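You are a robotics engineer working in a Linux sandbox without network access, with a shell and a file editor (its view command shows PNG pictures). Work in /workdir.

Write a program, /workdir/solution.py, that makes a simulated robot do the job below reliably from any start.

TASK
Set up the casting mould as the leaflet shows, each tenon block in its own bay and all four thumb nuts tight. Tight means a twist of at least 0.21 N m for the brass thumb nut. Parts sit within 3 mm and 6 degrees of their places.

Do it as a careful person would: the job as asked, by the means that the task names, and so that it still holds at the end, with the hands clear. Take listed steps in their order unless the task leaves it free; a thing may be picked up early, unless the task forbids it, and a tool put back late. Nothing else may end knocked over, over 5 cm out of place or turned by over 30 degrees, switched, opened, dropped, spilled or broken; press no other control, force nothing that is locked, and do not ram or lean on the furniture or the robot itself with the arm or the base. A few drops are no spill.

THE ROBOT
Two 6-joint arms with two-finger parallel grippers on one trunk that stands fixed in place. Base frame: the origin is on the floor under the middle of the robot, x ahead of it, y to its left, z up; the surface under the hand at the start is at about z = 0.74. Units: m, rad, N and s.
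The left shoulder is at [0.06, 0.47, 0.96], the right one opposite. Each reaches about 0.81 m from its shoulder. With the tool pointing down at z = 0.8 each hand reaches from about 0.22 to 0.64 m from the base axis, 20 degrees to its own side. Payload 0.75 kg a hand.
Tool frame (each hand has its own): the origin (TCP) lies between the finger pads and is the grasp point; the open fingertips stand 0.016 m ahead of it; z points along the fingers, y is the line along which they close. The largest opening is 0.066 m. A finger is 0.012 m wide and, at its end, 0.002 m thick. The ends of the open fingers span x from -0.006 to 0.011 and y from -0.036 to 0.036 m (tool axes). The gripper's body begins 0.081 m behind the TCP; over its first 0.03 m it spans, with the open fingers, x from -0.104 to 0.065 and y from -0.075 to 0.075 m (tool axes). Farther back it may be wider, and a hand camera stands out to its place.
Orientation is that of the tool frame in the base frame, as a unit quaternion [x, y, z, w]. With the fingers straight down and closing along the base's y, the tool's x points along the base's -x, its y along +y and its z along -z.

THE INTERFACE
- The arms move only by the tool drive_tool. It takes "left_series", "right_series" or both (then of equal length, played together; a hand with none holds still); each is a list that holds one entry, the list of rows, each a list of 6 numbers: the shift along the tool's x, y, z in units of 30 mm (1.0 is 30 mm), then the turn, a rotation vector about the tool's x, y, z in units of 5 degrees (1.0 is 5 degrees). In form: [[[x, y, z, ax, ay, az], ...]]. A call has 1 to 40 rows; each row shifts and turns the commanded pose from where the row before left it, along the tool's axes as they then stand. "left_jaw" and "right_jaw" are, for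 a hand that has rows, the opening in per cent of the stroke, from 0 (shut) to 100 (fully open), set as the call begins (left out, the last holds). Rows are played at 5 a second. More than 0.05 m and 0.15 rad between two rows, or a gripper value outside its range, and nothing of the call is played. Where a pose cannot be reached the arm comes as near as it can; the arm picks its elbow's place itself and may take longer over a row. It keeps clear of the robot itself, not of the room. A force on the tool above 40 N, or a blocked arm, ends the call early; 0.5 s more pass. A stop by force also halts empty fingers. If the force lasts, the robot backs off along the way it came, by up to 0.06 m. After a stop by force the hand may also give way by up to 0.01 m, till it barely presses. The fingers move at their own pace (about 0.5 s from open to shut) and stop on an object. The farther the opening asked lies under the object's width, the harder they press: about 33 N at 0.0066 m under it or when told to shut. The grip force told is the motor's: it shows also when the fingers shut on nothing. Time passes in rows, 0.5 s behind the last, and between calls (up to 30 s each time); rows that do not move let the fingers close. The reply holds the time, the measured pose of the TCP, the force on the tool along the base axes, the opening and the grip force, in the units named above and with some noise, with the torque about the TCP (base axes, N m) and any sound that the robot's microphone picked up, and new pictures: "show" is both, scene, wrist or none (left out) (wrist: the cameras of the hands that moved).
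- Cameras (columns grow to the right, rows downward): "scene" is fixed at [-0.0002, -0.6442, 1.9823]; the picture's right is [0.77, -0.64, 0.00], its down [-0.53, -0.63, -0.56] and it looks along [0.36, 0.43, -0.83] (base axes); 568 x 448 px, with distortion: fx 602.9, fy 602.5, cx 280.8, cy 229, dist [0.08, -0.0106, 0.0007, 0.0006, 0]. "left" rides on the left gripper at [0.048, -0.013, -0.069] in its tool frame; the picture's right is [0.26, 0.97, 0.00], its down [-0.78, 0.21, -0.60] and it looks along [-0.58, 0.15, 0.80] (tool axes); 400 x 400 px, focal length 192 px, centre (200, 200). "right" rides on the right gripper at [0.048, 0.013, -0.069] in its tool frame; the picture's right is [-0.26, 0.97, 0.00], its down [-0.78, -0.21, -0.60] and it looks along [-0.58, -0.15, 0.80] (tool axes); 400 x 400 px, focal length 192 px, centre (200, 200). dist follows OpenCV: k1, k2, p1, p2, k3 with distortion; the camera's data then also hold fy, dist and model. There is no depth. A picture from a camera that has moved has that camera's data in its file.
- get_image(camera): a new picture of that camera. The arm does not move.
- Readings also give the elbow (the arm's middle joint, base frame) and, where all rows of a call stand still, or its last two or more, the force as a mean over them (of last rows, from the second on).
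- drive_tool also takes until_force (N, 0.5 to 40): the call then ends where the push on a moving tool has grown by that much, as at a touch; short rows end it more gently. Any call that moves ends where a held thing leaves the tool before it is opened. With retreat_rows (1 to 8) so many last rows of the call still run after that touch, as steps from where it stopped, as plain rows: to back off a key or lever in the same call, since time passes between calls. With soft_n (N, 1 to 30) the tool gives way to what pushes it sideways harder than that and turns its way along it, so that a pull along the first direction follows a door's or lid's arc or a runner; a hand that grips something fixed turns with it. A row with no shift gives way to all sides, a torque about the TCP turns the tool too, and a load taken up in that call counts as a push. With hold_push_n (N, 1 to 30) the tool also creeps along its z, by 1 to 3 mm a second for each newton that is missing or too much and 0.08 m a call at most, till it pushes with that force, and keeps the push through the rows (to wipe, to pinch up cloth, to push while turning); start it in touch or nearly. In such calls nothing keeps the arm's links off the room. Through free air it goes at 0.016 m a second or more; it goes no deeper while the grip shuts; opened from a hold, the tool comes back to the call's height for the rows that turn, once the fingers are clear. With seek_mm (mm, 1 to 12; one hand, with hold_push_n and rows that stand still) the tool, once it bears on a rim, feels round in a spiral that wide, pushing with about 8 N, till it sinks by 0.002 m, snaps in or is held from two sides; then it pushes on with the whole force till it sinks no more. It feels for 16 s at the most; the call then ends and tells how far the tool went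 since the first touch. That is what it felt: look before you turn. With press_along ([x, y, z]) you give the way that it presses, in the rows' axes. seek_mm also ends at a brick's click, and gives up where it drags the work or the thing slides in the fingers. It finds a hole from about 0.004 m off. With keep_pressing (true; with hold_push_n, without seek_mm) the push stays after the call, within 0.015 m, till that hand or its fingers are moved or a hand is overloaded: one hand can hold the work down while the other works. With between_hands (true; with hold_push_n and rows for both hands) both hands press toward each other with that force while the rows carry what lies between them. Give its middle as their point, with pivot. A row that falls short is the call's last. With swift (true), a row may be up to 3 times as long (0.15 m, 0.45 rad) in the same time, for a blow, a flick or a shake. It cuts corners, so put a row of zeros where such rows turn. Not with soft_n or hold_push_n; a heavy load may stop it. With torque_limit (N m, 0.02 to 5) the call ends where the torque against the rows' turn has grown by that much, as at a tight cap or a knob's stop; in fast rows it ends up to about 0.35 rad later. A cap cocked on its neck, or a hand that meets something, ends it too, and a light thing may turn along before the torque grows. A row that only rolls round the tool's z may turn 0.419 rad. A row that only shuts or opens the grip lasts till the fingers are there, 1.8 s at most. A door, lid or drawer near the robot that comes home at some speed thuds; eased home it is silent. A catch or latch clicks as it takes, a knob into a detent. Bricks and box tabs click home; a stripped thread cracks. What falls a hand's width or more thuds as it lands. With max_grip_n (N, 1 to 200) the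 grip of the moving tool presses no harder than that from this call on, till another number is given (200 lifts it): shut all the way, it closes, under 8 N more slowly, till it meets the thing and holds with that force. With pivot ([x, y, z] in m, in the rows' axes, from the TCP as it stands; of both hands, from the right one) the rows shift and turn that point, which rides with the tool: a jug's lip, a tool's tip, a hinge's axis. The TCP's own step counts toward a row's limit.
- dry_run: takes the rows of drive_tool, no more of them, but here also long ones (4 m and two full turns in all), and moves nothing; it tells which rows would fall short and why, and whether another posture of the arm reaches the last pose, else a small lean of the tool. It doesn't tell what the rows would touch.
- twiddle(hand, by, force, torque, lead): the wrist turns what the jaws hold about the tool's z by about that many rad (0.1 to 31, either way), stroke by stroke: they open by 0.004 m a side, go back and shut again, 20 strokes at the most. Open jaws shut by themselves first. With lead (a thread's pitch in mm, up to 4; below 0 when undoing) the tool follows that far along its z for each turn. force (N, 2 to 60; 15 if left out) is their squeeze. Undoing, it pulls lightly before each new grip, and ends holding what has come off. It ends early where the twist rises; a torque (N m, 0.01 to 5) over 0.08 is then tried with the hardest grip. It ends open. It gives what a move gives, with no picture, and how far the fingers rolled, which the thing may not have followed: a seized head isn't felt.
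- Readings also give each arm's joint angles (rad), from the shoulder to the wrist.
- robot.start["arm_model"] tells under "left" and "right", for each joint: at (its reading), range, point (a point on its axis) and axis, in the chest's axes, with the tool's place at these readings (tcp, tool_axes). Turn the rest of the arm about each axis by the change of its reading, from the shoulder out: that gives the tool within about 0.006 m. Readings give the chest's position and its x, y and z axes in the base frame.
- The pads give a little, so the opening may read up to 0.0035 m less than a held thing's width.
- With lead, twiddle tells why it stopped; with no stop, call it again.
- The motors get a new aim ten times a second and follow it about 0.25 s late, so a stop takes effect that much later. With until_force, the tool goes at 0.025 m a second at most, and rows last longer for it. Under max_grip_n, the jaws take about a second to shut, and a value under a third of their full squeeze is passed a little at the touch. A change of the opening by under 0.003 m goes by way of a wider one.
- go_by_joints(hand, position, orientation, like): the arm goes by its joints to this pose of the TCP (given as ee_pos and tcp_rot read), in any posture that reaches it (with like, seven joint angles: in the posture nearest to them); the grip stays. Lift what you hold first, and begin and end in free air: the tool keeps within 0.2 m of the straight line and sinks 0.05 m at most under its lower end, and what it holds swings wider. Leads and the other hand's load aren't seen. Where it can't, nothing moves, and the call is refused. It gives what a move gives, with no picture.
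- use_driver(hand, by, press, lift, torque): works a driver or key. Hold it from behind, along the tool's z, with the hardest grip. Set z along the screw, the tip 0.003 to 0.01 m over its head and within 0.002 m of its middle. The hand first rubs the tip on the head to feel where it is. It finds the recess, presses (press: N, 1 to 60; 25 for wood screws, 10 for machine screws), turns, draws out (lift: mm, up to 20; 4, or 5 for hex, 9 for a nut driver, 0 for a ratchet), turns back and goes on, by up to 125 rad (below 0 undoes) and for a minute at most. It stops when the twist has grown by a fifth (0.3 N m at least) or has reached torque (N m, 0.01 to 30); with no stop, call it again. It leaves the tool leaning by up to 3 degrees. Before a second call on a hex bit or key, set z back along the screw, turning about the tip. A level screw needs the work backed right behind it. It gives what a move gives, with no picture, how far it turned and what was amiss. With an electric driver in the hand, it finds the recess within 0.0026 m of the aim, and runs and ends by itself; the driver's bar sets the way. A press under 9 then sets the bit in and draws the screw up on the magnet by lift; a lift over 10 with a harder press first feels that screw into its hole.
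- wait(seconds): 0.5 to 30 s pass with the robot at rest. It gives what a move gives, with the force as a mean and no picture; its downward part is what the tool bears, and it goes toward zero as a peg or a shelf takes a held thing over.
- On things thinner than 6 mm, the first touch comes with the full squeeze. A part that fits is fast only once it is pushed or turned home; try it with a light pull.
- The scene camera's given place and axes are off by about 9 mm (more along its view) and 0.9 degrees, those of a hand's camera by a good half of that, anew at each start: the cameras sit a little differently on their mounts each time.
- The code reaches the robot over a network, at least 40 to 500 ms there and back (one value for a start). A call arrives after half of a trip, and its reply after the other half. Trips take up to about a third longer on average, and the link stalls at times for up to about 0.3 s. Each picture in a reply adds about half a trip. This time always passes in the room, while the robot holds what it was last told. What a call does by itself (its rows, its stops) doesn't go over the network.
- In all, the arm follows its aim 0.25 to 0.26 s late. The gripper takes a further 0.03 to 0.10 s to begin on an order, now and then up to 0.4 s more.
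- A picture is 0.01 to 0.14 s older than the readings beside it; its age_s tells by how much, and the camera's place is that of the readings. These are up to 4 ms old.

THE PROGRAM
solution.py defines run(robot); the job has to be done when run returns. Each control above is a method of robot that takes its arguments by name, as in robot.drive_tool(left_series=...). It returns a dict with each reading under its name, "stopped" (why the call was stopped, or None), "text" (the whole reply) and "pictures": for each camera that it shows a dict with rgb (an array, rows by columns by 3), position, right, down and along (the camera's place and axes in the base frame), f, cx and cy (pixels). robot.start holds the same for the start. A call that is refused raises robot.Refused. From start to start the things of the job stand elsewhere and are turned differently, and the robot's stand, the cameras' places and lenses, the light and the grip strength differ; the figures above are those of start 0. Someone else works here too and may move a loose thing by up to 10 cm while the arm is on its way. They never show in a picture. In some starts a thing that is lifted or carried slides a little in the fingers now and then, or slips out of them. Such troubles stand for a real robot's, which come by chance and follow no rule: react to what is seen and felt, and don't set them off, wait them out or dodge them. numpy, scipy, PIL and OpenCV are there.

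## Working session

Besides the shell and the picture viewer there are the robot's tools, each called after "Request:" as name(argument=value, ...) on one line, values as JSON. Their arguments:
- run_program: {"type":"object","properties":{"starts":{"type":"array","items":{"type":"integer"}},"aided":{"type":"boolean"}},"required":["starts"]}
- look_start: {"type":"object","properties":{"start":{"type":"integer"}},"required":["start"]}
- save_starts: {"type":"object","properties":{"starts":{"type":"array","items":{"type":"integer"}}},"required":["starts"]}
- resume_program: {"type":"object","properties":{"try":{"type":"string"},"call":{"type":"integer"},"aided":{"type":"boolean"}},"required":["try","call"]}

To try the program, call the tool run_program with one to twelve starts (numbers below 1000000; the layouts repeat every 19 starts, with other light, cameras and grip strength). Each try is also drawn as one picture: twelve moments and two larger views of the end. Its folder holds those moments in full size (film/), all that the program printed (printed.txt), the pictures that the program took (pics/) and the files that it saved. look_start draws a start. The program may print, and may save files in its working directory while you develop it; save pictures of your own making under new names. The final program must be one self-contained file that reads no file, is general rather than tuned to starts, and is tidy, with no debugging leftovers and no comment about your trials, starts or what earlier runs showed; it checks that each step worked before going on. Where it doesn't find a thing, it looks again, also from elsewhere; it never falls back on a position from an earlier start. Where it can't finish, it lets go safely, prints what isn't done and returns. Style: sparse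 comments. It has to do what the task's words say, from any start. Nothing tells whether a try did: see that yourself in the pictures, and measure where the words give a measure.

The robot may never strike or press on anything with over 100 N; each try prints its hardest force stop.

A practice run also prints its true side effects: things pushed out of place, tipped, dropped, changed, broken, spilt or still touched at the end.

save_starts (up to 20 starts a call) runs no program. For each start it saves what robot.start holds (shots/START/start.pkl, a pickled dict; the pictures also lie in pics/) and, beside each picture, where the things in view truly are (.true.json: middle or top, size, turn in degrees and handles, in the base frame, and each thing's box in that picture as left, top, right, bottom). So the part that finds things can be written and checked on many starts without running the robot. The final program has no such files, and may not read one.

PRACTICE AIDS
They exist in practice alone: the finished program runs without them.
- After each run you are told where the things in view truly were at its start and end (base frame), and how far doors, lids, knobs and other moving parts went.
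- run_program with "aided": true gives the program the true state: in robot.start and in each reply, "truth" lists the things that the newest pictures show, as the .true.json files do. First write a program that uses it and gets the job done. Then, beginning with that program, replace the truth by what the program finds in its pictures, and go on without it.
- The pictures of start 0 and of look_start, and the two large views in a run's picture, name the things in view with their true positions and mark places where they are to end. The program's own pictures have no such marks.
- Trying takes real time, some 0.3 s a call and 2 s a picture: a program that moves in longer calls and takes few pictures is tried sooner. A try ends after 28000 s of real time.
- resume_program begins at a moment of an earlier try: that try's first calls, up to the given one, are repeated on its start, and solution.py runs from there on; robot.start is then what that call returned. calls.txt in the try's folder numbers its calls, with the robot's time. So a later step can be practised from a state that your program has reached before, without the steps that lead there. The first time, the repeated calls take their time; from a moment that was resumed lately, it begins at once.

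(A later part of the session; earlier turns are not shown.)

```bash
cd /workdir; sed -n 1,420p src/h_job.py
```

```text
# ---------------------------------------------------------------- the job

# Targets of the first looks, for the left hand: x, y and distance in mm; swing, tilt and roll in degrees.
SURVEY = [(-180, 300, 300, 0, 0, 0), (0, 400, 300, 0, 10, -30), (200, 320, 300, 0, 20, 0), (20, 200, 270, -30, 10, 20),
          (40, 20, 270, 10, 35, 0), (0, 20, 300, -30, 20, -35), (-30, 30, 260, 30, 10, 40), (-170, 20, 300, 20, 0, 0),
          (-190, 170, 300, 0, 0, 0)]
PECK, PITCH, TIGHT, ASTRIDE = 7 * MM, 1.25 * MM, 0.21, 42
# For entering corner first, along and across a part: how far it dips and how far short it lands (mm).
DIPS = {END_WALL: ((3, 1.7), (2, 1.8)), BAY_WALL: ((3, 1.2), (1.2, 1.8)), **dict.fromkeys(BLOCKS, ((2.5, 2.5), (2.5, 2.5)))}
# How far a round part is moved along the line of sight, on which it is seen worst, from one attempt to the next (mm).
GROPING = (0, 0, 0, 2.5, -2.5, 5, 1, -5, 3.5, -1, -3.5, 0, 2, -2)


def is_on_plate(part):
    return (np.abs(apply(inv(PLATE.T), part.T[:3, 3]))[:2] < PLATE.shape.high[:2]).all()


def about_pinch(cov, grip):
    """Covariance of a held part's nudge, given that of one about the point where it is pinched."""
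    J = np.eye(6)
    J[:3, 3:] = np.cross(np.eye(3), grip[:3, 3] - PINCH).T
    return J @ cov @ J.T


def squared_up(kind, grip):
    """Where a part lies in the hand once the closing fingers have centred and aligned it."""
    across = grip[1, :3]
    normal = unit(across * [1, 1, 0]) if kind.is_round else np.sign(across) * (np.abs(across) == np.abs(across).max())
    axis = np.cross(grip[:3, :3] @ normal, [0, 1, 0])
    grip = pose(PINCH, rot(unit(axis) * np.arcsin(min(norm(axis), 1)))) @ pose(-PINCH) @ grip
    grip[1, 3] = 0
    return grip @ pose(R=rot_z(np.arctan2(-grip[1, 0], grip[1, 1]) * kind.is_round))


def corner_first(kind, mouth, way, turn):
    """Poses that dip a corner of a part into its seat, slide it against the seat's corner and set the part level."""
    signs = np.array([(1, 1), (-1, -1), (1, -1), (-1, 1)][turn % 4])
    (dip, short), axes = np.array(DIPS[kind]) * MM * signs, kind.upright(mouth)[:3, :2]
    pushes = (1.0 if kind is BAY_WALL else 2.2, 2.2)
    corner = mouth[:3, 3] + axes @ (signs * kind.half[:2]) - kind.half[2] * UP
    tilt, short, push = np.cross(UP, axes @ (dip / (2 * kind.half[:2]))), axes @ short, axes @ (signs * pushes) * MM
    steps = [(-3, 0, 1), (-1, 0, 1), (1, 0, 1), (3, 0, 1), (4.5, 0.3, 1), (5.5, 0.65, 1), (6.5, 1, 1), (8, 1, 1), (9, 0.9, 0.7),
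             (9, 0.7, 0.3), (9, 0.55, 0), (9, 0.5, 0)]
    return [pose(corner + share * (short + push) - short + min(depth, 1 + 3 * tilted) * MM * (way + UP) - depth * MM * UP,
                 rot(tilted * tilt)) @ pose(-corner) @ mouth for depth, share, tilted in steps]


def stirring(mouth, way, turn):
    """Poses that set a part on its studs and stir it about while bearing down."""
    angles = 2.4 * turn + np.arange(14) * 0.9
    radii = np.sin(np.linspace(0.5, np.pi, 14)) * min(1.2 + 0.3 * turn, 3) * MM
    steps = [depth * MM * way for depth in (-3, -1, 1, 3, 5)]
    steps += [PECK * way + radius * rot_z(angle)[0] for angle, radius in zip(angles, radii)]
    return [shifted(mouth, step) for step in steps + [PECK * way - depth * MM * UP for depth in (1.5, 3)]]


class Job:
    def __init__(self, robot):
        self.robot, self.world, self.steps = robot, World(), leaflet_steps()
        self.seats = [seat for step in self.steps for seat in step]
        self.arms, self.mishap = [Arm(robot, name) for name in ('left', 'right')], np.zeros(3)
        self.sway, self.searches = collections.defaultdict(float), collections.Counter()

    # ------------------------------------------------ moving and looking

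    def other(self, arm):
        return self.arms[arm is self.arms[0]]

    def loads(self, *arms):
        return [Body(arm.held.shape, arm.tool() @ arm.grip) for arm in arms if arm.held]

    def travel(self, arm, end, jaw=None):
        """Go to a posture. The other arm makes way if it is near the route, or near what lies below its end."""
        other, low = self.other(arm), arm.solve(shifted(arm.tool(end), -0.07 * UP))
        if min(room_at(arm, q, 66, other.bodies()) for q in (end, low)) > 0.025 and self.move(arm, end, jaw):
            return
        parked = self.move(other, PARKED) or self.move(arm, PARKED) and self.move(other, PARKED)
        if not (parked and (self.move(arm, end, jaw) or self.move(arm, PARKED) and self.move(arm, end, jaw))):
            raise Trouble(f'no clear way for the {arm.name} arm')

    def move(self, arm, end, jaw=None):
        """Go to a posture if there is a clear way. Gives whether there was."""
        if arm.unanchored > 120:
            with contextlib.suppress(self.robot.Refused):
                arm.anchor(arm.q - lag(arm.q, -1))
        if np.allclose(arm.wanted, end):
            return True
        other = self.other(arm)
        stations = route(arm, arm.q, end, max(arm.opening, jaw or 0), self.world.scene() + other.bodies() + self.loads(other))
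        if stations is None:
            return False
        stations = [arm.wanted] + stations
        arm.drift, arm.trim, arm.landings = np.eye(4), np.zeros(6), 0
        arm.follow([q for a, b in zip(stations, stations[1:]) for q in ramp(a, b)] + [end], jaw)
        return True

    def look(self, *arms, play=2.5):
        """Take pictures with the hands' cameras, and learn from them where the hands and the first one's load are.

        Where the plate may have slid farther than usual, the parts that hide it help to find it."""
        views, plates, scene = [], [], self.world.scene()
        clamped = play > 2.5 and all(seat.part for seat in self.steps[3])
        fitted = [seat.part for seat in self.seats if clamped and seat.part and seat.kind not in BLOCKS + [WASHER]]
        for arm in arms:
            view, other = arm.picture(), self.other(arm)
            arm.add_fix(view, arm.place_view(view, scene + other.bodies() + self.loads(other), play, fitted)[0])
            views, plates = views + [view], plates + [PLATE.T.copy()]
        for arm, view, plate in zip(arms, views, plates):
            view.T = PLATE.T @ inv(plate) @ view.T
            arm.drift = view.T @ inv(arm.camera(view.q)[0])
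        for seat in self.seats:
            if seat.part:
                seat.part.T = seat.T
        for arm, view in zip(arms, views):
            view.hand = [Body(view.hand[0].shape, arm.tool())] + self.other(arm).bodies()
            view.sort_colours(scene + self.loads(*self.arms))
        if arms[0].held:
            self.check_hold(arms[0], views)
        for view in views:
            view.hand += self.loads(*self.arms)
        return views

    def check_hold(self, arm, views):
        """Find how the held part lies in the fingers: about as before, turned between the pads, or slid."""
        part, tool, found = arm.held, arm.tool(), []
        turn = np.kron(np.eye(2), tool[:3, :3])
        if arm.opening < arm.width - 5:
            raise Trouble(f'the {part.kind.name} has slipped out of the fingers')
        for shift, angle in ((0.9, 1.0), (1.0, 7), (4.5, 7)):
            part.T = tool @ arm.hold
            cov = about_pinch(spread((shift, 0.4, shift), (0.5, angle, 0.5)), arm.hold)
            fit = locate_body(part, views, self.world.scene() + [part], turn @ cov @ turn.T)[1]
            found.append((fit, part.kind.nearest(part.T, tool @ arm.hold)))
        best = np.argmax(self.world.judge(part, views, *zip(*found)) - np.array([0, 0.06, 0.09]) / len(views) ** 2)
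        part.fit, part.T = found[best]
        arm.grip = inv(tool) @ part.T
        if best:
            arm.hold = arm.grip

    def watch(self, arm, sights, postures, across):
        """Post the other arm where it sees some points while this one works in some postures. Gives who can look."""
        other = self.other(arm)
        scene = self.world.scene() + [body for q in postures for body in arm.bodies(q)]
        line = other.camera(other.q)[0][:3, 3] - np.mean(sights, 0)
        near = norm(line) < 0.33 and abs(unit(line) @ across) < 0.45
        if near and room_at(other, other.q, 66, scene) > 0.02 and in_sight(other, other.q, sights, scene) == 1:
            return arm, other
        swing = (12 if other.name == 'left' else -12) * DEG
        q = viewpoint(other, sights, (0.24, 0.28, 0.33, 0.39), scene, swing, 10 * DEG, np.array([0, -50, 50]) * DEG, across)
        if q is not None and (self.move(other, q, 66) or self.move(other, PARKED) and self.move(other, q, 66)):
            return arm, other
        self.move(other, PARKED)
        return (arm,)

    def overview(self):
        """The scene camera's picture, with what the dark arms hide now filled in from the first one."""
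        first, picture = self.robot.start['pictures']['scene']['rgb'], self.robot.get_image(camera='scene')['pictures']['scene']
        lighter = cv2.blur(first.sum(2) / (picture['rgb'].sum(2) + 1.0), (3, 3)) > 1.1
        return {**picture, 'rgb': np.where(lighter[..., None], first, picture['rgb'])}

    def survey(self):
        for arm in self.arms:
            arm.anchor(PARKED)
            arm.wanted = PARKED
        tries = [(*find_tray(picture), picture) for picture in (self.overview(), self.robot.start['pictures']['scene'])]
        frame, _, picture = tries[0] if tries[0][1] > 0.8 * tries[1][1] else tries[1]
        above, ROOM.T = Sight(picture), inv(frame)
        above.T = inv(frame) @ above.T
        locate_camera(above, FURNITURE, spread(10, 0.9))
        above.sort_colours(FURNITURE)
        self.world.find_leaflet([above])
        views = []
        for arm in self.arms:
            arm.origin = inv(frame) @ arm.shoulder
        for arm, side in zip(self.arms, (1, -1)):
            taken = []
            for x, y, distance, swing, tilt, roll in SURVEY:
                q = viewpoint(arm, np.array([(x, side * y, 0)]) * MM, [distance * MM], FURNITURE,
                              side * swing * DEG, tilt * DEG, [side * roll * DEG])
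                if q is not None:
                    self.travel(arm, q, 66)
                    taken.append(arm.picture())
            if arm.calibrate(taken) < 4:
                raise Trouble(f'the {arm.name} camera does not find the tray')
            self.move(arm, PARKED)
            views += taken
        ROOM.T = shifted(ROOM.T, np.mean([arm.errors[6:9] for arm in self.arms], 0))
        for view in views:
            view.sort_colours(FURNITURE)
        self.world.find_leaflet(views + [above])
        self.world.check_racks(views + [above])
        for view in views:
            self.world.absorb(view)
        self.world.review(views)
        return views

    # ------------------------------------------------ taking and putting down

    def vacancy(self, part, *first):
        return next(seat for seat in [*first, *self.seats] if seat.kind is part.kind and not seat.part)

    def choose(self, seat):
        """The loose part that is easiest to bring to a seat, and the plan for it. Strays on the plate come first."""
        strays = [part for part in self.world.parts if part.seat is None and is_on_plate(part)]
        for part in sorted(strays, key=lambda part: part.kind is seat.kind):
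            plan = plan_for(self.arms, part, self.vacancy(part, seat), self.world.scene(part))
            if plan:
                return plan, part
        if not self.world.loose(seat.kind) and self.searches[seat.kind] < 2:
            self.search(seat.kind)
            self.searches[seat.kind] += not self.world.loose(seat.kind)
        parts = sorted(self.world.loose(seat.kind), key=lambda part: norm(part.T[:3, 3] - seat.T[:3, 3]))
        for quick in (True, False):
            plans = [(plan_for(self.arms, part, seat, self.world.scene(part), quick), part) for part in parts]
            plans = [(plan, part) for plan, part in plans if plan and (plan.cost < 4 or not quick)]
            if plans:
                return min(plans, key=lambda entry: entry[0].cost)
        raise Trouble(f'no {seat.kind.name} is found within reach')

    def approach(self, seat):
        """Hover over a part for a seat, once a close look agrees with the plan. Gives both."""
        for _ in range(5):
            plan, part = self.choose(seat)
            expected = part.T
            self.travel(plan.arm, plan.arm.solve(shifted(plan.tool, HOVER * UP)), 66)
            view, = self.look(plan.arm)
            there = self.world.confirm(part, view)
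            self.world.absorb(view, part)
            self.world.prune()
            if there and part in self.world.parts:
                part.T = part.kind.nearest(part.T, expected)
                plan.tool, change = part.T @ inv(expected) @ plan.tool, gap(expected, part.T)
                fits = hand_room(plan.tool, plan.opening, self.world.scene(), MM) > (-2 * MM if plan.cost > 10 else 0.2 * MM)
                if fits and norm(change[:3]) < 0.015 and norm(change[3:]) < 0.2 and np.isfinite(strain(plan.arm.solve(plan.tool))):
                    return plan, part
                part.T = part.kind.upright(part.T)
        raise Trouble(f'the {seat.kind.name} is not where it seemed to be')

    def poise(self, plan, part):
        """Bring the fingertips to just above a part. Gives the height of its top and the tool's pose."""
        top = part.T[2, 3] + part.kind.depth(-part.T[:3, :3])
        over = shifted(plan.tool, (top + 5 * MM - apply(plan.tool, TIPS)[:, 2].min()) * UP)
        plan.arm.set_jaw(plan.opening, 1)
        plan.arm.land(over, TIPS, 1.2 * MM, 4)
        return top, over

    def shove(self, plan, part):
        """Slide a part along. The fingertip begins slowly and bearing down, so as to drop into a narrow gap."""
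        arm, way = plan.arm, unit(plan.shove)
        self.poise(plan, part)
        for along, lower, step in ((-1, 0, 4), (-1, 5, 2.5), (6, 5, 1), (10, 2, 2)):
            arm.glide(shifted(plan.tool, (along * way - lower * UP) * MM), step * MM)
        part.T, part.views, part.misses = shifted(part.T, plan.shove), [], 0
        arm.glide(shifted(plan.tool, plan.shove + 3 * MM * way - 2 * MM * UP), 4 * MM)
        arm.glide(shifted(plan.tool, plan.shove + HOVER * UP), 7 * MM)

    def take(self, plan, part):
        arm, kind = plan.arm, part.kind
        part.misses += 1
        top, over = self.poise(plan, part)

        def height():
            return apply(arm.tool(), PINCH)[2] - apply(plan.tool, PINCH)[2]

        spare = np.clip(top - apply(plan.tool, PINCH)[2] - 2.5 * MM, 2.5 * MM, 7 * MM)
        for tries, highest in enumerate((2.5 * MM, spare, spare)):
            arm.glide(plan.tool, 4 * MM)
            if height() > 0.7 * MM:
                arm.press(min(height(), 4 * MM))
            if plan.cost > 10:
                arm.press(np.clip(2 * height(), 0, 6 * MM))
                break
            if arm.miss(shifted(plan.tool, height() * UP), TIPS) < (2.1 + 0.7 * tries) * MM and -2.5 * MM < height() < highest:
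                break
            if height() > spare + 2.5 * MM or tries == 2:
                raise Trouble(f'the fingers did not get down round the {kind.name}')
            arm.landings = 1
            arm.correct(plan.tool)
            arm.glide(over, 6 * MM)
            arm.descend(over)
        tool = arm.tool()
        arm.set_jaw(0, 3)
        if not plan.width - 4.5 < arm.opening < plan.opening - 4:
            arm.set_jaw(plan.opening)
            raise Trouble(f'the fingers did not close on the {kind.name}')
        self.world.parts.remove(part)
        arm.held, arm.width, part.misses = part, plan.width, 0
        arm.hold = arm.grip = squared_up(kind, inv(tool) @ part.T)
        arm.glide(shifted(arm.tool(arm.wanted), (HOVER + 0.015 * is_on_plate(part)) * UP), 9 * MM)
        self.look(arm)

    def hand_over(self, giver, seat):
        """Pass a part that lay flat to the other hand, which takes it by its faces. Gives whether that can fit it."""
        taker, part, width = self.other(giver), giver.held, 2 * seat.kind.half[1] / MM
        where, grasp, direct = meeting(giver, taker, seat, self.world.scene())
        self.travel(giver, giver.solve(where @ inv(giver.grip)))
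        standoff = taker.solve(where @ grasp @ pose(-0.06 * UP))
        if not (self.move(taker, standoff, width + 22) or self.move(taker, PARKED) and self.move(taker, standoff, width + 22)):
            raise Trouble(f'no clear way for the {taker.name} arm')
        self.look(giver, taker)
        tool = giver.tool() @ giver.grip @ grasp
        taker.land(tool @ pose(-0.025 * UP), TIPS, 2 * MM, 3, way=tool[:3, 2])
        taker.glide(tool, 5 * MM)
        grip = inv(taker.tool()) @ giver.tool() @ giver.grip
        taker.set_jaw(0, 3)
        if not width - 4.5 < taker.opening < width + 4:
            taker.set_jaw(width + 22)
            taker.glide(tool @ pose(-0.06 * UP), 8 * MM)
            raise Trouble(f'the other hand did not close on the {part.kind.name}')
        giver.held, taker.held, taker.width = None, part, width
        taker.hold = taker.grip = squared_up(part.kind, grip)
        giver.set_jaw(66, 3)
        giver.glide(giver.tool(giver.wanted) @ pose(-0.07 * UP), 8 * MM)
        self.look(taker, giver)
        return direct

    def let_go(self, arm, opening, rise=HOVER):
        """Open the fingers and lift them clear. Gives the part, which is in the world again."""
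        part = arm.held
        part.T, part.views, part.racked = arm.tool() @ arm.grip, [], False
        arm.relax()
        arm.set_jaw(opening)
        arm.held = None
        self.world.parts.append(part)
        arm.glide(shifted(arm.tool(arm.wanted), rise * UP), 7 * MM)
        return part

    def put_down(self, arm, stop):
        """Set the held part on a free spot, as near as may be to the pose `stop`."""
        kind = arm.held.kind
        site = staging_site([arm], kind, self.world.scene(), 0.6 * MM, inv(arm.grip)[None])
        if stop is not None:
            site.cost[0, :, 0] += [norm(gap(stop, kind.nearest(T, stop)) * np.repeat([60, 8], 3)) for T in site.poses]
        k = site.best(0, 0, arm.width) if len(site.poses) else None
        if k is None:
            raise Trouble(f'no place to put the {kind.name} down')
        self.travel(arm, arm.solve(shifted(site.tool(k, 0), 0.025 * UP)))
        self.look(arm)
        tool = site.poses[k] @ inv(arm.grip)
        arm.land(shifted(tool, 6 * MM * UP), TIPS, 2 * MM, 2)
        arm.press(0.009)
        part = self.let_go(arm, site.allows(k, 0))
        part.T = kind.upright(lying_flat(kind, part.T, Ground(self.world.scene(part), part.T[:3, 3])))

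    # ------------------------------------------------ fitting

    def sunk(self, arm, seat):
        """How far the corners of the held part's underside are past the mouth of its seat."""
        kind = seat.kind
        corners = apply(kind.upright(arm.tool() @ arm.grip), kind.half * CORNERS[::2] * [*[0.4 if kind.is_round else 1] * 2, 1])
        return seat.T[2, 3] - kind.half[2] + seat.entry - corners[:, 2]

    def follow_slots(self, seat, views):
        """The end walls have play in their grooves: aim a bay wall at its slots as they stand."""
        ends = []
        for end in self.steps[1]:
            end.part.T = end.T.copy()
            locate_body(end.part, views, self.world.scene(), spread((0.5, 0.6, 0.1), (1.0, 0.1, 0.3)))
            slot = min(SLOTS, key=lambda x: abs(apply(end.T, [x * MM, 0, 0])[0] - seat.T[0, 3]))
            ends.append(apply(end.part.T, np.array([slot, 1.6, 23]) * MM))
        along = ends[1] - ends[0]
        seat.place = inv(PLATE.T) @ pose((*np.mean(ends, 0)[:2], seat.T[2, 3]), rot_z(np.arctan2(along[1], along[0])))

    def release_pose(self, arm, seat):
        """Where the held part is to be let go, the pose in which it meets its seat's mouth, and the jaw's opening."""
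        now = arm.tool() @ arm.grip
        for margin in (0.4 * MM, -1.2 * MM):
            site = seat_site([arm], seat, self.world.scene(), margin, inv(arm.grip)[None])
            if norm(now[:2, 3] - seat.T[:2, 3]) < 0.02:
                site.cost[0, :, 0] += [3 * norm(gap(now, T)[3:]) for T in site.poses]
            k = site.best(0, 0, arm.width)
            if k is not None:
                goal = site.poses[k]
                rise = seat.T[2, 3] + seat.entry - goal[2, 3]
                return goal, shifted(goal, rise * seat.kind.upright(goal)[:3, 2]), site.allows(k, 0)
        raise Trouble(f'the {seat.kind.name} cannot be put in as it is held')

    def peck(self, arm, seat, mouth, attempt):
        """Bring the held part to its seat's mouth and work it in under a light push."""
        kind, to_tool = seat.kind, inv(arm.grip)
        way = arm.give(mouth @ to_tool, mouth[:3, 3] - kind.half[2] * UP)
        for turn in range(attempt, attempt + 4):
            moves = corner_first(kind, mouth, way, turn) if kind in DIPS else stirring(mouth, way, turn)
            q = arm.solve(moves[0] @ to_tool)
            easy = strain(q) < strain(arm.solve(mouth @ to_tool)) + 0.5
            if easy and clearance(hand_at(moves[0] @ to_tool, arm.width), self.world.scene(), MM) > 0:
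                break
        else:
            moves = stirring(mouth, way, attempt)
        arm.land(moves[0] @ to_tool, apply(arm.grip, kind.half * [(-1, 0, -1), (1, 0, -1)]), 1.3 * MM, 3, way=way)
        sway = self.sway[arm] * PLATE.T[:3, 1] * (kind is BAY_WALL)
        with contextlib.suppress(Halted):
            arm.follow([arm.solve(shifted(T, -min(k / 6, 1) * sway) @ to_tool) for k, T in enumerate(moves)][1:])

    def hang_in(self, arm, seat, goal, mouth, eyes):
        """Whether a bay wall hangs in both its slots. Shoved along them, it leans on one and may have left the other."""
        for push in (5 * MM, 0):
            sunk, astray = self.sunk(arm, seat), gap(mouth, arm.tool() @ arm.grip)[:3] @ PLATE.T[:3, 1]
            if push and sunk.max() > 3 * MM:
                self.sway[arm] = np.clip(self.sway[arm] + 0.5 * np.clip(astray, -4 * MM, 4 * MM), -4 * MM, 4 * MM)
            if sunk.min() < 3 * MM or max(abs(astray), np.ptp(sunk)) > 3.5 * MM:
                break
            if sunk.min() > min(6.5 * MM, mouth[2, 3] - goal[2, 3] - 1.5 * MM):
                return True
            if push:
                arm.press(push)
                self.look(*eyes)
        return False

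    def slide_in(self, arm, seat, goal, mouth, eyes):
        """Take a part that has entered on down in steps, while all of it follows. Gives whether it did."""
        kind, way, depth = seat.kind, unit(gap(mouth, goal)[:3]), norm(gap(mouth, goal)[:3])
        least = 1.5 * MM if kind.is_round else 0.52 * min(PECK, depth)
        for sent in {BAR: [0.021, depth], WASHER: [0.014, depth], NUT: [depth + 4 * MM]}.get(kind, []) + [None]:
            sunk, astray = self.sunk(arm, seat), gap(mouth, arm.tool() @ arm.grip)[:3] * [1, 1, 0]
            if (sunk.min() + sunk.mean()) / 2 < least or norm(astray) > 8 * MM:
                return False
            if sent is None or sunk.min() > depth - 1.5 * MM:
                return True
```

```bash
cd /workdir; sed -n 420,700p src/h_job.py; cat src/i_run.py; cat tmp/full.py; cat tmp/x_nut.py; cat mk.sh
```

```text
                return True
            arm.trim = arm.trim + 0.5 * (arm.solve(shifted(arm.tool(), -astray.clip(-5 * MM, 5 * MM))) - arm.q)
            arm.glide(shifted(mouth, sent * way) @ inv(arm.grip), 4 * MM)
            self.look(*eyes)
            least = 0.52 * min(sent, depth)

    def hover(self, arm, seat):
        """Hold a part over its seat, with the other arm watching if that helps. Gives who can look."""
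        goal, mouth, _ = self.release_pose(arm, seat)
        kind, tools = seat.kind, np.array([shifted(mouth, 0.022 * UP), shifted(mouth, 0.05 * UP), goal]) @ inv(arm.grip)
        self.travel(arm, arm.solve(tools[0]))
        sights = apply(kind.upright(mouth), kind.half * [(-0.9, 0, 0.3), (0.9, 0, 0.3), (0, 0, -1)])
        across = unit(arm.camera(arm.q)[0][:3, 3] - mouth[:3, 3]) if kind.is_round else mouth[:3, 0]
        return (arm,) if kind in BLOCKS else self.watch(arm, sights, arm.solve(tools), across)

    def insert(self, arm, seat):
        eyes = None
        for attempt in range(len(GROPING)):
            goal, mouth, opening = self.release_pose(arm, seat)
            if seat.kind.is_round:
                outward = unit((mouth[:3, 3] - arm.camera(arm.q)[0][:3, 3]) * [1, 1, 0])
                goal, mouth = (shifted(T, GROPING[attempt] * MM * outward) for T in (goal, mouth))
            off = gap(arm.tool() @ arm.grip, mouth)
            if eyes is None or norm(off[:2]) > 0.012 or norm(off[3:]) > 0.3:
                eyes = self.hover(arm, seat)
            else:
                self.peck(arm, seat, mouth, attempt)
            before, views = inv(PLATE.T), self.look(*eyes)
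            goal, mouth = PLATE.T @ before @ np.array([goal, mouth])
            if (self.hang_in if seat.kind is BAY_WALL else self.slide_in)(arm, seat, goal, mouth, eyes):
                part = self.let_go(arm, opening, HOVER + (mouth[2, 3] - goal[2, 3]) / 2)
                views = self.look(*eyes)
                self.check_seat(seat, part, views)
                for end in self.steps[1] * (seat.kind is BAY_WALL):
                    self.check_seat(end, end.part, views)
                return
            if self.sunk(arm, seat).max() > -5 * MM:
                arm.glide(shifted(arm.tool(), (self.sunk(arm, seat).max() + 9 * MM) * UP), 4 * MM)
                views = self.look(*eyes)
            if seat.kind is BAY_WALL:
                self.follow_slots(seat, views)
        raise Trouble(f'the {seat.kind.name} does not go in')

    def check_seat(self, seat, part, views):
        if self.world.is_seated(part, seat, views):
            part.T, part.seat, seat.part = seat.T.copy(), seat, part
        else:
            part.views, self.mishap = views, seat.T[:3, 3]
            seat.clear()
            if self.world.coverage_in(part, views) < 0.45:
                self.world.parts.remove(part)

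    def fill(self, seat):
        """Bring a part nearer to a seat, or into it. An end wall can only go in once the bay walls are out."""
        for bay in self.steps[2] * (seat.kind is END_WALL):
            bay.clear()
        plan, part = self.approach(seat)
        if plan.shove is not None:
            self.shove(plan, part)
            return
        self.take(plan, part)
        arm, direct = plan.arm, plan.direct
        if part.kind in (END_WALL, BAY_WALL, BAR) and abs(arm.grip[1, 2]) > 0.7:
            arm, direct = self.other(arm), self.hand_over(arm, self.vacancy(part, seat))
        if direct and part.kind is seat.kind:
            self.insert(arm, seat)
        else:
            self.put_down(arm, plan.stop)

    # ------------------------------------------------ turning the nuts

    def gauge(self, arm, seat):
        """Look how far a nut has come down its stud. Gives the gap that is left above its washer."""
        part, views, found = seat.part, self.look(arm, play=4), []
        for lower in (0, 1.5 * MM):
            part.T = shifted(seat.T, -lower * UP)
            found.append((locate_body(part, views, self.world.scene(), spread((0.3, 0.3, 1.5), 0.2))[1], part.T))
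        fit, part.T = max(found, key=lambda entry: entry[0])
        if fit < 0.25 and self.world.coverage_in(part, views) < 0.5:
            raise Trouble('the nut does not show on its stud')
        if fit > 0.2:
            seat.place[2, 3] = part.T[2, 3]
        return seat.place[2, 3] - NUT_DOWN * MM

    def straddle(self, stroke, attitudes):
        """Bring the open fingers down on both sides of a nut, and rehearse the sweep."""
        arm, other = stroke.arm, self.other(stroke.arm)
        self.travel(arm, arm.solve(shifted(stroke.tools(attitudes)[0], 0.035 * UP)), ASTRIDE)
        if min(room_at(arm, q, ASTRIDE, other.bodies()) for q in arm.solve(stroke.tools(attitudes))) < 0.025:
            self.travel(other, PARKED)
        self.gauge(arm, stroke.seat)
        arm.land(stroke.tools(attitudes)[0], TIPS, 1.2 * MM, 4)
        stroke.idle = np.mean([self.sweep(stroke, attitudes, ASTRIDE) for _ in range(2)])

    def sweep(self, stroke, attitudes, jaw, **options):
        """Set the fingers to `jaw` mm, turn, open them and swing back. Gives the twist at the end of the turn."""
        arm, tools = stroke.arm, stroke.tools(attitudes)
        bearing = np.array([shifted(T, -min(k / 2, 1) * (stroke.veer + 1.5 * MM * UP)) for k, T in enumerate(tools)])
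        arm.follow([arm.wanted] * 2 + list(arm.solve(bearing)), jaw, **options)
        twist = arm.twist()
        if jaw == ASTRIDE:
            off = apply(arm.tool(), PINCH) - apply(tools[-1], PINCH) + 1.5 * MM * UP
            stroke.veer = (stroke.veer + 0.7 * off).clip(-6 * MM, 6 * MM)
        arm.follow([arm.wanted] + list(arm.solve(tools[::-1])), ASTRIDE)
        arm.landings = 2
        arm.correct(tools[0])
        return twist

    def turn(self, stroke, attitudes, count, jaw, **options):
        """Turn a nut through the first `count` attitudes, once the fingers stand well about it. Gives its twist."""
        arm = stroke.arm
        if arm.miss(stroke.tools(attitudes)[0], TIPS) > 3 * MM:
            self.sweep(stroke, attitudes, ASTRIDE)
        if arm.miss(stroke.tools(attitudes)[0], TIPS) > 4.5 * MM or np.abs(arm.trim).max() > 0.035:
            arm.glide(shifted(arm.tool(arm.wanted), 0.03 * UP), 7 * MM)
            self.straddle(stroke, attitudes)
        return self.sweep(stroke, attitudes[:count], jaw, **options) - stroke.idle

    def run_down(self, seat):
        """Spin a nut down till it nearly bears; any farther would lever up the other end of its bar."""
        stroke = Stroke(self.arms, seat, self.world.scene(seat.part))
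        arm, stalls = stroke.arm, 0
        self.straddle(stroke, stroke.long)
        left = self.gauge(arm, seat) - 0.8 * MM
        while left > 0.2 * MM:
            steps = int(np.ceil(min(left, PITCH) / PITCH * 2 * np.pi / stroke.STEP))
            for done in range(0, steps, len(stroke.long) - 1):
                self.turn(stroke, stroke.long, steps - done + 1, 26)
            before, left = left, self.gauge(arm, seat) - 0.8 * MM
            stalls = stalls + 1 if before - left < 0.3 * min(before, PITCH) else 0
            if stalls > 1 and left < 2.5 * MM:
                break
            if stalls > 2:
                seat.clear()
                raise Trouble('the nut does not run down its stud')
        seat.stage = 1
        arm.glide(shifted(arm.tool(arm.wanted), HOVER * UP), 7 * MM)

    def tighten(self, seat):
        """Turn a nut in short sweeps with the full grip, till its twist is ample or it goes no farther.

        A stalled nut takes the loose plate along. If a near nut comes tight all at once, its bar was still
        free to tip, and the far nut is tried again."""
        stroke = Stroke(self.arms, seat, self.world.scene(seat.part))
        arm, twists, signs = stroke.arm, [], 0
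        self.straddle(stroke, stroke.short)
        gaps = [self.gauge(arm, seat)]
        while signs < 2 and (len(gaps) < 15 or np.mean(gaps[-9:-6]) - np.mean(gaps[-3:]) > 0.25 * MM):
            if len(gaps) > 36:
                raise Trouble('the nut does not get tight')
            place = seat.T[:2, 3]
            try:
                twists.append(self.turn(stroke, stroke.short, None, 0, torque_limit=TIGHT + 0.06))
            except Resisted:
                arm.set_jaw(ASTRIDE, 3)
                twists.append(TIGHT + 0.06)
                break
            gaps.append(self.gauge(arm, seat))
            signs += int(twists[-1] > TIGHT + 0.08) + int(norm(seat.T[:2, 3] - place) > 2.5 * MM)
        seat.stage, seat.twist = 2, max(twists)
        far = self.steps[-1][self.steps[-1].index(seat) % 2]
        if far is not seat and np.mean(([0] + twists[:np.argmax(np.array(twists) >= min(seat.twist, TIGHT))])[-3:]) < 0.12:
            far.stage = min(far.stage, 1)
        arm.glide(shifted(arm.tool(arm.wanted), HOVER * UP), 7 * MM)

    # ------------------------------------------------ putting things right

    def look_at(self, spot, swing=0.0, play=2.5):
        """Take in the things round a point with a hand that can see it. Gives the view, or None."""
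        for arm in sorted(self.arms, key=lambda arm: norm(arm.base[:3, 3] - spot) + np.sign(arm.base[1, 3]) * swing / 4):
            q = viewpoint(arm, spot[None], (0.22, 0.27, 0.33), self.world.scene(), swing, 15 * DEG, np.array([0, -40, 40]) * DEG)
            if q is not None:
                self.travel(arm, q, 66)
                view, = self.look(arm, play=play)
                self.world.absorb(view)
                self.world.prune()
                return view
        return None

    def search(self, kind, reach=9.0):
        """Look about within `reach` of where something went amiss, until no part of a kind is missing."""
        spots = [np.array([x, y, 0]) * MM for x in (-190, 0, 190) for y in (-480, -320, -160, 0, 160, 320)]
        spots = sorted([self.mishap] + spots, key=lambda spot: norm(spot - self.mishap))
        for swing, spot in itertools.product(np.array([0, 40, -40]) * DEG, spots):
            if kind not in self.world.missing():
                return
            if norm((spot - self.mishap)[:2]) > reach:
                continue
            known = list(self.world.parts)
            view = self.look_at(np.r_[spot[:2], level_under(np.r_[spot[:2], 0.2], self.world.scene(LEAFLET)).clip(0)], swing)
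            for part in [part for part in self.world.parts if part not in known]:
                views = [view, self.look_at(part.T[:3, 3], swing - np.sign(swing + 0.1) * 45 * DEG) or view]
                if part in self.world.parts:
                    self.world.review(views, [part])

    def inspect(self):
        """Check, from two sides, where the plate lies and the parts on it that nothing holds in yet."""
        blocks, ends, bays, bars, _, nuts = self.steps
        seats = [seat for step, cover in ((blocks, bays), (ends + bays, bars)) if not any(seat.part for seat in cover) for seat in step]
        seats = [seat for seat in seats + nuts if seat.part and not seat.stage]
        views = [self.look_at(0.05 * UP, swing * DEG, play) for swing, play in ((-25, 8), (25, 2.5))]
        for seat in seats * any(views):
            self.check_seat(seat, seat.part, list(filter(None, views)))

    def back_off(self, arm):
        """Lift a hand clear of what is near it. If its load holds it back, that is let go."""
        if arm.held and arm.opening < arm.width - 5:
            arm.held = None
        if not arm.held and (arm.opening < 5 or arm.reply[f'{arm.name}_grip_force'] > 5):
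            arm.set_jaw(arm.opening + 12)
        for _ in range(4):
            if room_at(arm, arm.q, arm.opening, self.world.scene()) > 0.015:
                break
            try:
                arm.glide(shifted(arm.tool(), 0.022 * UP), 6 * MM)
            except Trouble:
                if arm.held and arm.opening > arm.width - 5:
                    self.let_go(arm, arm.width + 8)
                raise

    def recover(self):
        for arm in self.arms:
            self.back_off(arm)
        for arm in self.arms:
            if arm.held:
                self.look(arm)
                self.put_down(arm, None)
        self.inspect()
        for kind in self.world.missing():
            self.search(kind, 0.15)

    def to_do(self):
        """What is left to do, in order, as pairs of an action and a seat."""
        tasks, nuts = [], self.steps[-1]
        for seat in self.seats:
            tasks += [(self.fill, seat)] * (not seat.part) + [(self.run_down, seat)] * (seat in nuts and not seat.stage)
        return tasks + [(self.tighten, seat) for seat in nuts if seat.stage < 2]

    def attempt(self, action, *seat):
        """Gives whether an action went through."""
        try:
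            action(*seat)
            return True
        except (Trouble, self.robot.Refused) as trouble:
            print(*seat, trouble, sep=': ')
            return False

    def assemble(self, patience=12):
        """Do the steps in their order, taking stock after each mishap, till one has been tried too often."""
        tries = collections.Counter()
        while self.to_do():
            task = self.to_do()[0]
            tries[task] += 1
            if tries[task] > patience:
                return
            if not self.attempt(*task):
                self.mishap = min((arm.tool()[:3, 3] for arm in self.arms), key=lambda place: place[2])
                if not any(self.attempt(self.recover) for _ in range(6)):
                    return

    def withdraw(self):
        """Leave both hands empty and clear of the work."""
        for arm in self.arms * 2:
            with contextlib.suppress(Trouble, self.robot.Refused):
                self.back_off(arm)
                if arm.held:
                    self.put_down(arm, None)
                self.move(arm, PARKED)

    def report(self):
        for seat in self.seats:
            if not seat.part:
                print(f'Not done: the {seat} is not in place.')
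            elif seat.kind is NUT:
                print(f'The {seat} is tight; {seat.twist:.2f} N m were read.' if seat.stage > 1 else f'Not done: the {seat} is loose.')


def run(robot):
    job = Job(robot)
    try:
        job.survey()
        job.assemble()
    except (Trouble, robot.Refused) as trouble:
        print(f'Stopped: {trouble}')
    job.withdraw()
    job.report()
G['cap']=3500
def body(job):
    if not RESUME: job.survey()
    job.assemble(10)
    snap(job,'end')
    job.withdraw(); job.report()
def run(robot): session(robot,body)

G['cap']=900
import builtins;print0=builtins.print
def body(job):
    job.survey()
    kind=NUT;G['xy']=np.array((186,-280))*MM
    seat=[s for s in job.seats if s.kind is kind][-1]
    def choose(seat):
        if not job.world.loose(kind): raise Trouble('none')
        part=min(job.world.loose(kind),key=lambda p:norm(p.T[:2,3]-G['xy']))
        if norm(part.T[:2,3]-G['xy'])>.08: raise Trouble('lost')
        plan=plan_for(job.arms,part,seat,job.world.scene(part))
        if not plan: raise Trouble('no plan')
        G['xy']=part.T[:2,3]+(0 if plan.shove is None else plan.shove[:2]);_choose(job,(plan,part),seat);return plan,part
    job.choose=choose
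    for k in range(4):
        try:
            plan,part=job.approach(seat)
            if plan.shove is not None:
                job.shove(plan,part)
            else:
                job.take(plan,part);job.put_down(plan.arm,None);break
        except Trouble: job.recover()
    print0('\n'.join(l.split(' ',1)[1][:120] for l in TR if any(w in l for w in ('plan','TROUBLE','confirm','taken'))))
def run(robot): session(robot,body)
#!/bin/bash
cd /workdir; cat src/[a-y]_*.py "$@" > solution.py
```

```bash
cd /workdir; cat src/f_arm.py
```

```text
# ---------------------------------------------------------------- the arms

UPPER_ARM, FOREARM, TOOL_LENGTH = np.array([0.06, 0, 0.3]), 0.3, 0.1997
FLANGE = np.array([[0, 0, 1.0], [0, 1, 0], [-1, 0, 0]])
LOWER = np.array([-2.0, -1.6, 0.4, -2.9, 0.22, -2.9])
UPPER = np.array([2.0, 1.21, 2.73, 2.9, 2.1, 2.9])
DOWN = np.diag([-1.0, 1, -1])
PARKED = np.array([0, -0.5, 2.0, 0, 1.55, 0])
PINCH = np.array([2.5, 0, 12]) * MM
TIPS = np.array([(x, 0, 16) for x in (-2.3, 7.3)]) * MM
SOFTNESS = np.array([0, 1.0, 1.1, 0, 6.0, 0])


class Trouble(Exception):
    """A step went wrong in a way that another attempt may put right."""


class Halted(Trouble):
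    """The arm stopped on force."""


class Resisted(Trouble):
    """The twist reached the limit that was set."""


def chain(q):
    """Points on the joint axes, the axes and the tool's pose, all in the shoulder's frame."""
    waist = rot_z(q[0])
    elbow = waist @ rot_y(q[1]) @ UPPER_ARM
    forearm = waist @ rot_y(q[1] + q[2] - np.pi / 2)
    wrist = elbow + FOREARM * forearm[:, 0]
    hand = forearm @ rot_x(q[3]) @ rot_y(q[4])
    R = hand @ rot_x(q[5]) @ FLANGE
    points = np.array([0 * elbow, 0 * elbow, elbow, wrist, wrist, wrist])
    axes = np.array([UP, waist[:, 1], waist[:, 1], forearm[:, 0], hand[:, 1], hand[:, 0]])
    return points, axes, pose(wrist + TOOL_LENGTH * R[:, 2], R)


def forward(q):
    return chain(q)[2]


def joints_for(T):
    """Joint angles for tool poses in the shoulder's frame. Beyond reach the elbow is straight."""
    wrist = T[..., :3, 3] - TOOL_LENGTH * T[..., :3, 2]
    x, y, z = np.moveaxis(wrist, -1, 0)
    a, b, d, bend = norm(UPPER_ARM), FOREARM, norm(wrist, axis=-1), np.arctan2(UPPER_ARM[0], UPPER_ARM[2])
    waist = np.arctan2(y, x)
    shoulder = np.arctan2(np.hypot(x, y), z) - np.arccos(np.clip((a * a + d * d - b * b) / (2 * a * d), -1, 1)) - bend
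    elbow = np.pi - np.arccos(np.clip((a * a + b * b - d * d) / (2 * a * b), -1, 1)) + bend
    c, s, cp, sp = np.cos(waist), np.sin(waist), np.sin(shoulder + elbow), -np.cos(shoulder + elbow)
    forearm = np.stack([np.stack(row, -1) for row in ((c * cp, s * cp, -sp), (-s, c, 0 * c), (c * sp, s * sp, cp))], -2)
    W = forearm @ T[..., :3, :3] @ FLANGE.T
    return np.stack([waist, shoulder, elbow, np.arctan2(W[..., 1, 0], -W[..., 2, 0]), np.arccos(W[..., 0, 0].clip(-1, 1)),
                     np.arctan2(W[..., 0, 1], W[..., 0, 2])], -1)


def strain(q):
    """A cost that grows as joints near their limits, and is infinite beyond them."""
    room = np.minimum(q - LOWER, UPPER - q)
    cost = ((1 - room / [0.3, 0.12, 0.6, 0.8, 0.5, 0.8]).clip(0) ** 2 * [1, 1, 2.4, 1, 1, 1]).sum(-1)
    return np.where(room.min(-1) > 0, cost + 0.03 * (q[..., 3] ** 2 + q[..., 5] ** 2), np.inf)


def lag(q, way):
    """How far the soft joints come to rest from their aim, given the way each last moved."""
    reach = np.hypot(*chain(q)[0][3, :2])
    return np.array([0, 0.036 * reach, 0.009, 0, 0, 0]) - way * np.array([0.004, 0.027 * reach, 0.008, 0.004, 0.004, 0.004])


def ramp(start, end, step=0.045):
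    """Joint angles, row by row, that ease from one posture to another."""
    samples = [forward(start + share * (end - start)) for share in np.linspace(0, 1, 7)]
    steps = np.array([gap(a, b) for a, b in zip(samples, samples[1:])])
    count = 6 * max(norm(steps[:, :3], axis=1).max() / step, norm(steps[:, 3:], axis=1).max() / (3 * step))
    count = int(np.ceil(count))
    shares = np.cumsum(np.r_[0.5, np.ones(count - 1), 0.5]) / count if count > 1 else [1.0]
    return [start + share * (end - start) for share in shares]


class Arm:
    """One arm. It learns from its camera how far its true pose lies from its readings."""

    PRIOR = np.r_[[1.7 * DEG] * 6, 20 * MM, 20 * MM, 5 * MM, [0.7 * DEG] * 3, [4 * MM] * 3, [0.4 * DEG] * 3]

    def __init__(self, robot, name):
        self.robot, self.name = robot, name
        self.signs = np.array([-1, 1, 1, -1, 1, -1]) if name == 'left' else np.ones(6)
        start = robot.start
        self.shoulder = pose(self.told(start)[:3, 3] - forward(self.angles(start))[:3, 3])
        # The camera's place is told with a small, fixed offset from that of the tool.
        tool, camera = self.told(start), View(start['pictures'][name]).T
        self.mount = pose(np.array([47.8, 12.7 * self.signs[0], -69.3]) * MM, (inv(tool) @ camera)[:3, :3])
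        self.offset = gap(camera, tool @ self.mount)[:3]
        self.origin, self.drift = self.shoulder, np.eye(4)
        self.errors, self.cov, self.fixes = np.zeros(18), np.diag(self.PRIOR ** 2), []
        self.held = self.hold = self.grip = self.width = None
        self.read(start)
        self.lose_aim()

    def lose_aim(self):
        self.aim, self.wanted, self.way, self.unanchored = self.q, self.q, np.zeros(6), np.inf
        self.trim, self.landings = np.zeros(6), 0

    def told(self, reply):
        return pose(reply[f'{self.name}_ee_pos'], Rotation.from_quat(reply[f'{self.name}_tcp_rot']).as_matrix())

    def angles(self, reply):
        return np.array(reply[f'{self.name}_joint angles'])[[0, 1, 3, 4, 5, 6]] * self.signs

    def read(self, reply):
        self.q = self.refined(self.angles(reply), self.told(reply), 8e-4)
        self.opening = reply[f'{self.name}_grip_width'] / MM
        self.reply = reply

    def refined(self, q, told, doubt):
        """Joint angles that agree better with the told pose of the tool, which is read more finely."""
        points, axes, T = chain(q)
        weight = 1 / np.repeat([1e-4, 7e-4], 3)
        J = np.hstack([np.cross(axes, T[:3, 3] - points), axes]).T * weight[:, None]
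        return q + np.linalg.solve(J.T @ J + np.eye(6) / doubt ** 2, J.T @ (gap(self.shoulder @ T, told) * weight))

    @property
    def base(self):
        return nudged(self.origin, self.errors[6:12])

    def tool(self, q=None):
        return self.drift @ self.base @ forward((self.q if q is None else q) + self.errors[:6])

    def solve(self, T):
        return joints_for(inv(self.drift @ self.base) @ T) - self.errors[:6]

    def links(self, q):
        """Poses of the upper arm and the forearm, each with its z along it."""
        points, axes, _ = chain(q + self.errors[:6])
        ways = unit(points[2:4] - points[1:3])
        return [self.base @ pose(start, np.column_stack([np.cross(axes[1], way), axes[1], way]))
                for start, way in zip(points[1:3], ways)]

    def bodies(self, q=None):
        """The arm as it stands in the other arm's way and sight."""
        q = self.q if q is None else q
        return [Body(hand_shape(self.opening), self.tool(q))] + [Body(LINK, T) for T in self.links(q)]

    def camera(self, q):
        """The camera's expected pose and how it depends on the errors."""
        base = self.base
        points, axes, T = chain(q + self.errors[:6])
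        tool = base @ T
        camera = tool @ nudged(self.mount, self.errors[12:])
        axes, eye = axes @ base[:3, :3].T, camera[:3, 3]
        J = np.zeros((6, 18))
        J[:, :6] = np.hstack([np.cross(axes, eye - apply(base, points)), axes]).T
        J[:, 6:12] = np.eye(6)
        J[:3, 9:12] = np.cross(np.eye(3), eye - base[:3, 3]).T
        J[:3, 12:15] = J[3:, 15:] = tool[:3, :3]
        return camera, J

    def learn(self):
        for _ in range(3):
            info, pull = np.diag(self.PRIOR ** -2), -self.errors / self.PRIOR ** 2
            for q, seen, weight in self.fixes:
                camera, J = self.camera(q)
                miss = gap(camera, seen)
                doubt = np.linalg.inv(np.eye(6) + weight @ J @ self.cov @ J.T) @ weight
                weight = weight / (1 + (miss @ doubt @ miss / 25) ** 2)
                info, pull = info + J.T @ weight @ J, pull + J.T @ weight @ miss
            self.errors = self.errors + np.linalg.solve(info, pull)
            self.cov = np.linalg.inv(info)

    def place_view(self, view, scene, play=1e-3, fitted=()):
        """Put a view of this hand where the readings and the landmarks say. Gives information and support."""
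        view.T, J = self.camera(view.q)
        tool = self.base @ forward(view.q + self.errors[:6])
        view.hand = [Body(fingers(view.opening), tool)]
        if self.held:
            view.hand.append(Body(self.held.shape, tool @ self.grip))
        expected, plate = view.T, PLATE.T.copy()
        info, fit = locate_camera(view, scene, 2 * J @ self.cov @ J.T + spread(0.5, 0.1), play, fitted)
        if fit < (0.24 if fitted else 0.3):
            for body in view.hand:
                body.T = expected @ inv(view.T) @ body.T
            view.T, PLATE.T[:], info = expected, plate, 0 * info
        return info, fit

    def add_fix(self, view, info):
        if info.any():
            weight = np.linalg.inv(np.eye(6) + info @ spread(0.3, 0.05)) @ info
            others = [fix for fix in self.fixes[10:] if norm(fix[0] - view.q) > 0.1]
            self.fixes = self.fixes[:10] + others[-40:] + [(view.q, view.T.copy(), weight)]
            self.learn()

    def calibrate(self, views):
        """Find the errors from scratch, beginning with the view that fits best. Gives how many views agree."""
        ranked = sorted(views, key=lambda view: -self.place_view(view, FURNITURE)[1])
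        for first in range(3):
            self.errors, self.cov, self.fixes = np.zeros(18), np.diag(self.PRIOR ** 2), []
            for view in ranked[first:] + ranked[:first]:
                self.add_fix(view, self.place_view(view, FURNITURE)[0])
            if len(self.fixes) > 0.7 * len(views):
                break
        self.fixes = []
        found = [(view, self.place_view(view, FURNITURE)[0]) for view in views]
        self.cov = np.diag(self.PRIOR ** 2)
        for view, info in found:
            self.add_fix(view, info)
        return len(self.fixes)

    def rows(self, path):
        """Rows for drive_tool, each with the posture that it aims at."""
        rows, last = [], self.aim
        for q in path:
            step = gap(forward(last), forward(q))
            parts = int(max(norm(step[:3]) / 0.047, norm(step[3:]) / 0.14)) + 1
            for aim in np.linspace(last, q, parts + 1)[1:]:
                T, last = inv(forward(last)) @ forward(aim), aim
                rows.append((np.r_[T[:3, 3] / 0.03, rotvec(T[:3, :3]) / (5 * DEG)].tolist(), aim))
        return rows

    def drive(self, path, jaw=None, **options):
        """Aim at the postures of a path one after another. `jaw` is the opening in mm."""
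        rows = self.rows(path)
        if jaw is not None:
            options[f'{self.name}_jaw'] = float(np.clip(jaw / 0.66, 0, 100))
        for begin in range(0, len(rows), 40):
            series, aims = zip(*rows[begin:begin + 40])
            self.read(self.robot.drive_tool(**{f'{self.name}_series': [list(series)]}, **options))
            self.aim, self.unanchored = aims[-1], self.unanchored + len(aims)
            if self.reply['stopped']:
                self.lose_aim()
                why = self.reply['stopped']
                trouble = Resisted if 'torque grew' in why else Halted if 'force' in why else Trouble
                raise trouble(f'the {self.name} arm stopped: {why}')

    def follow(self, path, jaw=None, **options):
        """Pass through postures, aiming beyond them by the joints' lag."""
        aims = []
        for q in path:
            self.way, self.wanted = (self.way + (q - self.wanted) / 0.002).clip(-1, 1), q
            aims.append(q - lag(q, self.way) + self.trim)
        self.drive(aims, jaw, **options)

    def glide(self, T, step):
        """Go straight to a pose, in rows of `step` at the most."""
        start = self.tool(self.wanted)
        way = gap(start, T)
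        count = int(max(norm(way[:3]), 0.1 * norm(way[3:])) / step) + 1
        self.follow([self.solve(nudged(start, way * (k + 1) / count)) for k in range(count)])

    def set_jaw(self, jaw, rows=2):
        self.drive([self.aim] * rows, jaw)

    def miss(self, T, points):
        """How far points of the tool frame lie from where a pose wants them; height counts for less."""
        return norm((apply(self.tool(), points) - apply(T, points)) * [1, 1, 0.4], axis=1).max()

    def give(self, T, point):
        """The way in which the aim must pass a blocked point for the soft arm to press it straight down."""
        points, axes, _ = chain(self.solve(T))
        levers = np.cross(axes, apply(inv(self.base), point) - points) @ self.base[:3, :3].T
        way = levers.T @ (SOFTNESS * levers[:, 2])
        return -way / way[2]

    def descend(self, T, way=-UP):
        """Come down to a pose from a little above it, every joint always from the same side."""
        target = self.solve(T)
        lead = self.solve(shifted(T, -0.01 * way)) - target
        extra = np.where(np.abs(lead) < 0.007, np.where(lead < -0.002, -0.007, 0.007) - lead, 0)
        path = [target + share * lead + early * extra
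                for share, early in ((1, 1), (1, 1), (0.7, 0.3), (0.4, 0), (0.17, 0), (0, 0))]
        self.follow(path)

    def correct(self, T):
        """Trim the aim toward a pose; the landings scatter, so each one counts for less than the last."""
        self.landings += 1
        self.trim = (self.trim + max(1 / self.landings, 0.35) * (self.solve(T) - self.q)).clip(-0.04, 0.04)

    def land(self, T, points, tolerance, tries=6, way=-UP):
        """Descend to a pose in free air again and again, until it is met."""
        for k in range(tries):
            self.descend(T, way)
            miss = self.miss(T, points)
            if miss < tolerance:
                return
            if miss > max(17 - 5 * k, 7) * MM:
                raise Trouble(f'something is in the way of the {self.name} hand')
            self.correct(T)

    def press(self, depth, step=2.5 * MM):
        """Aim lower by `depth`; where something is in the way, the soft arm bears on it lightly."""
        self.glide(shifted(self.tool(self.wanted), -depth * UP), step)

    def relax(self):
        """Take the aim back to the height that the hand has, so that it stops bearing down."""
        T = self.tool(self.wanted)
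        self.wanted = self.solve(shifted(T, max(self.tool()[2, 3] - T[2, 3], 0) * UP))
        self.follow([self.wanted])

    def twist(self):
        """The torque that is read about the vertical through the point between the fingertips."""
        lever = self.told(self.reply)[:3, :3] @ PINCH
        return self.reply[f'{self.name}_torque'][2] - np.cross(lever, self.reply[f'{self.name}_wrist_force'])[2]

    def anchor(self, q):
        """Go to a posture by an absolute order. After a stop, or many relative rows, the commanded pose is unknown."""
        T, like = self.shoulder @ forward(q), np.insert(q * self.signs, 2, 0)
        self.read(self.robot.go_by_joints(hand=self.name, position=T[:3, 3].tolist(), like=like.tolist(),
                                          orientation=Rotation.from_matrix(T[:3, :3]).as_quat().tolist()))
        self.lose_aim()
        if not self.reply['stopped']:
            self.aim, self.unanchored = q, 0

    def picture(self):
        view = Sight(self.robot.get_image(camera=self.name)['pictures'][self.name])
        view.q = self.q = self.refined(self.q, shifted(view.T, self.offset) @ inv(self.mount), 3e-3)
        view.opening = self.opening
        return view
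```

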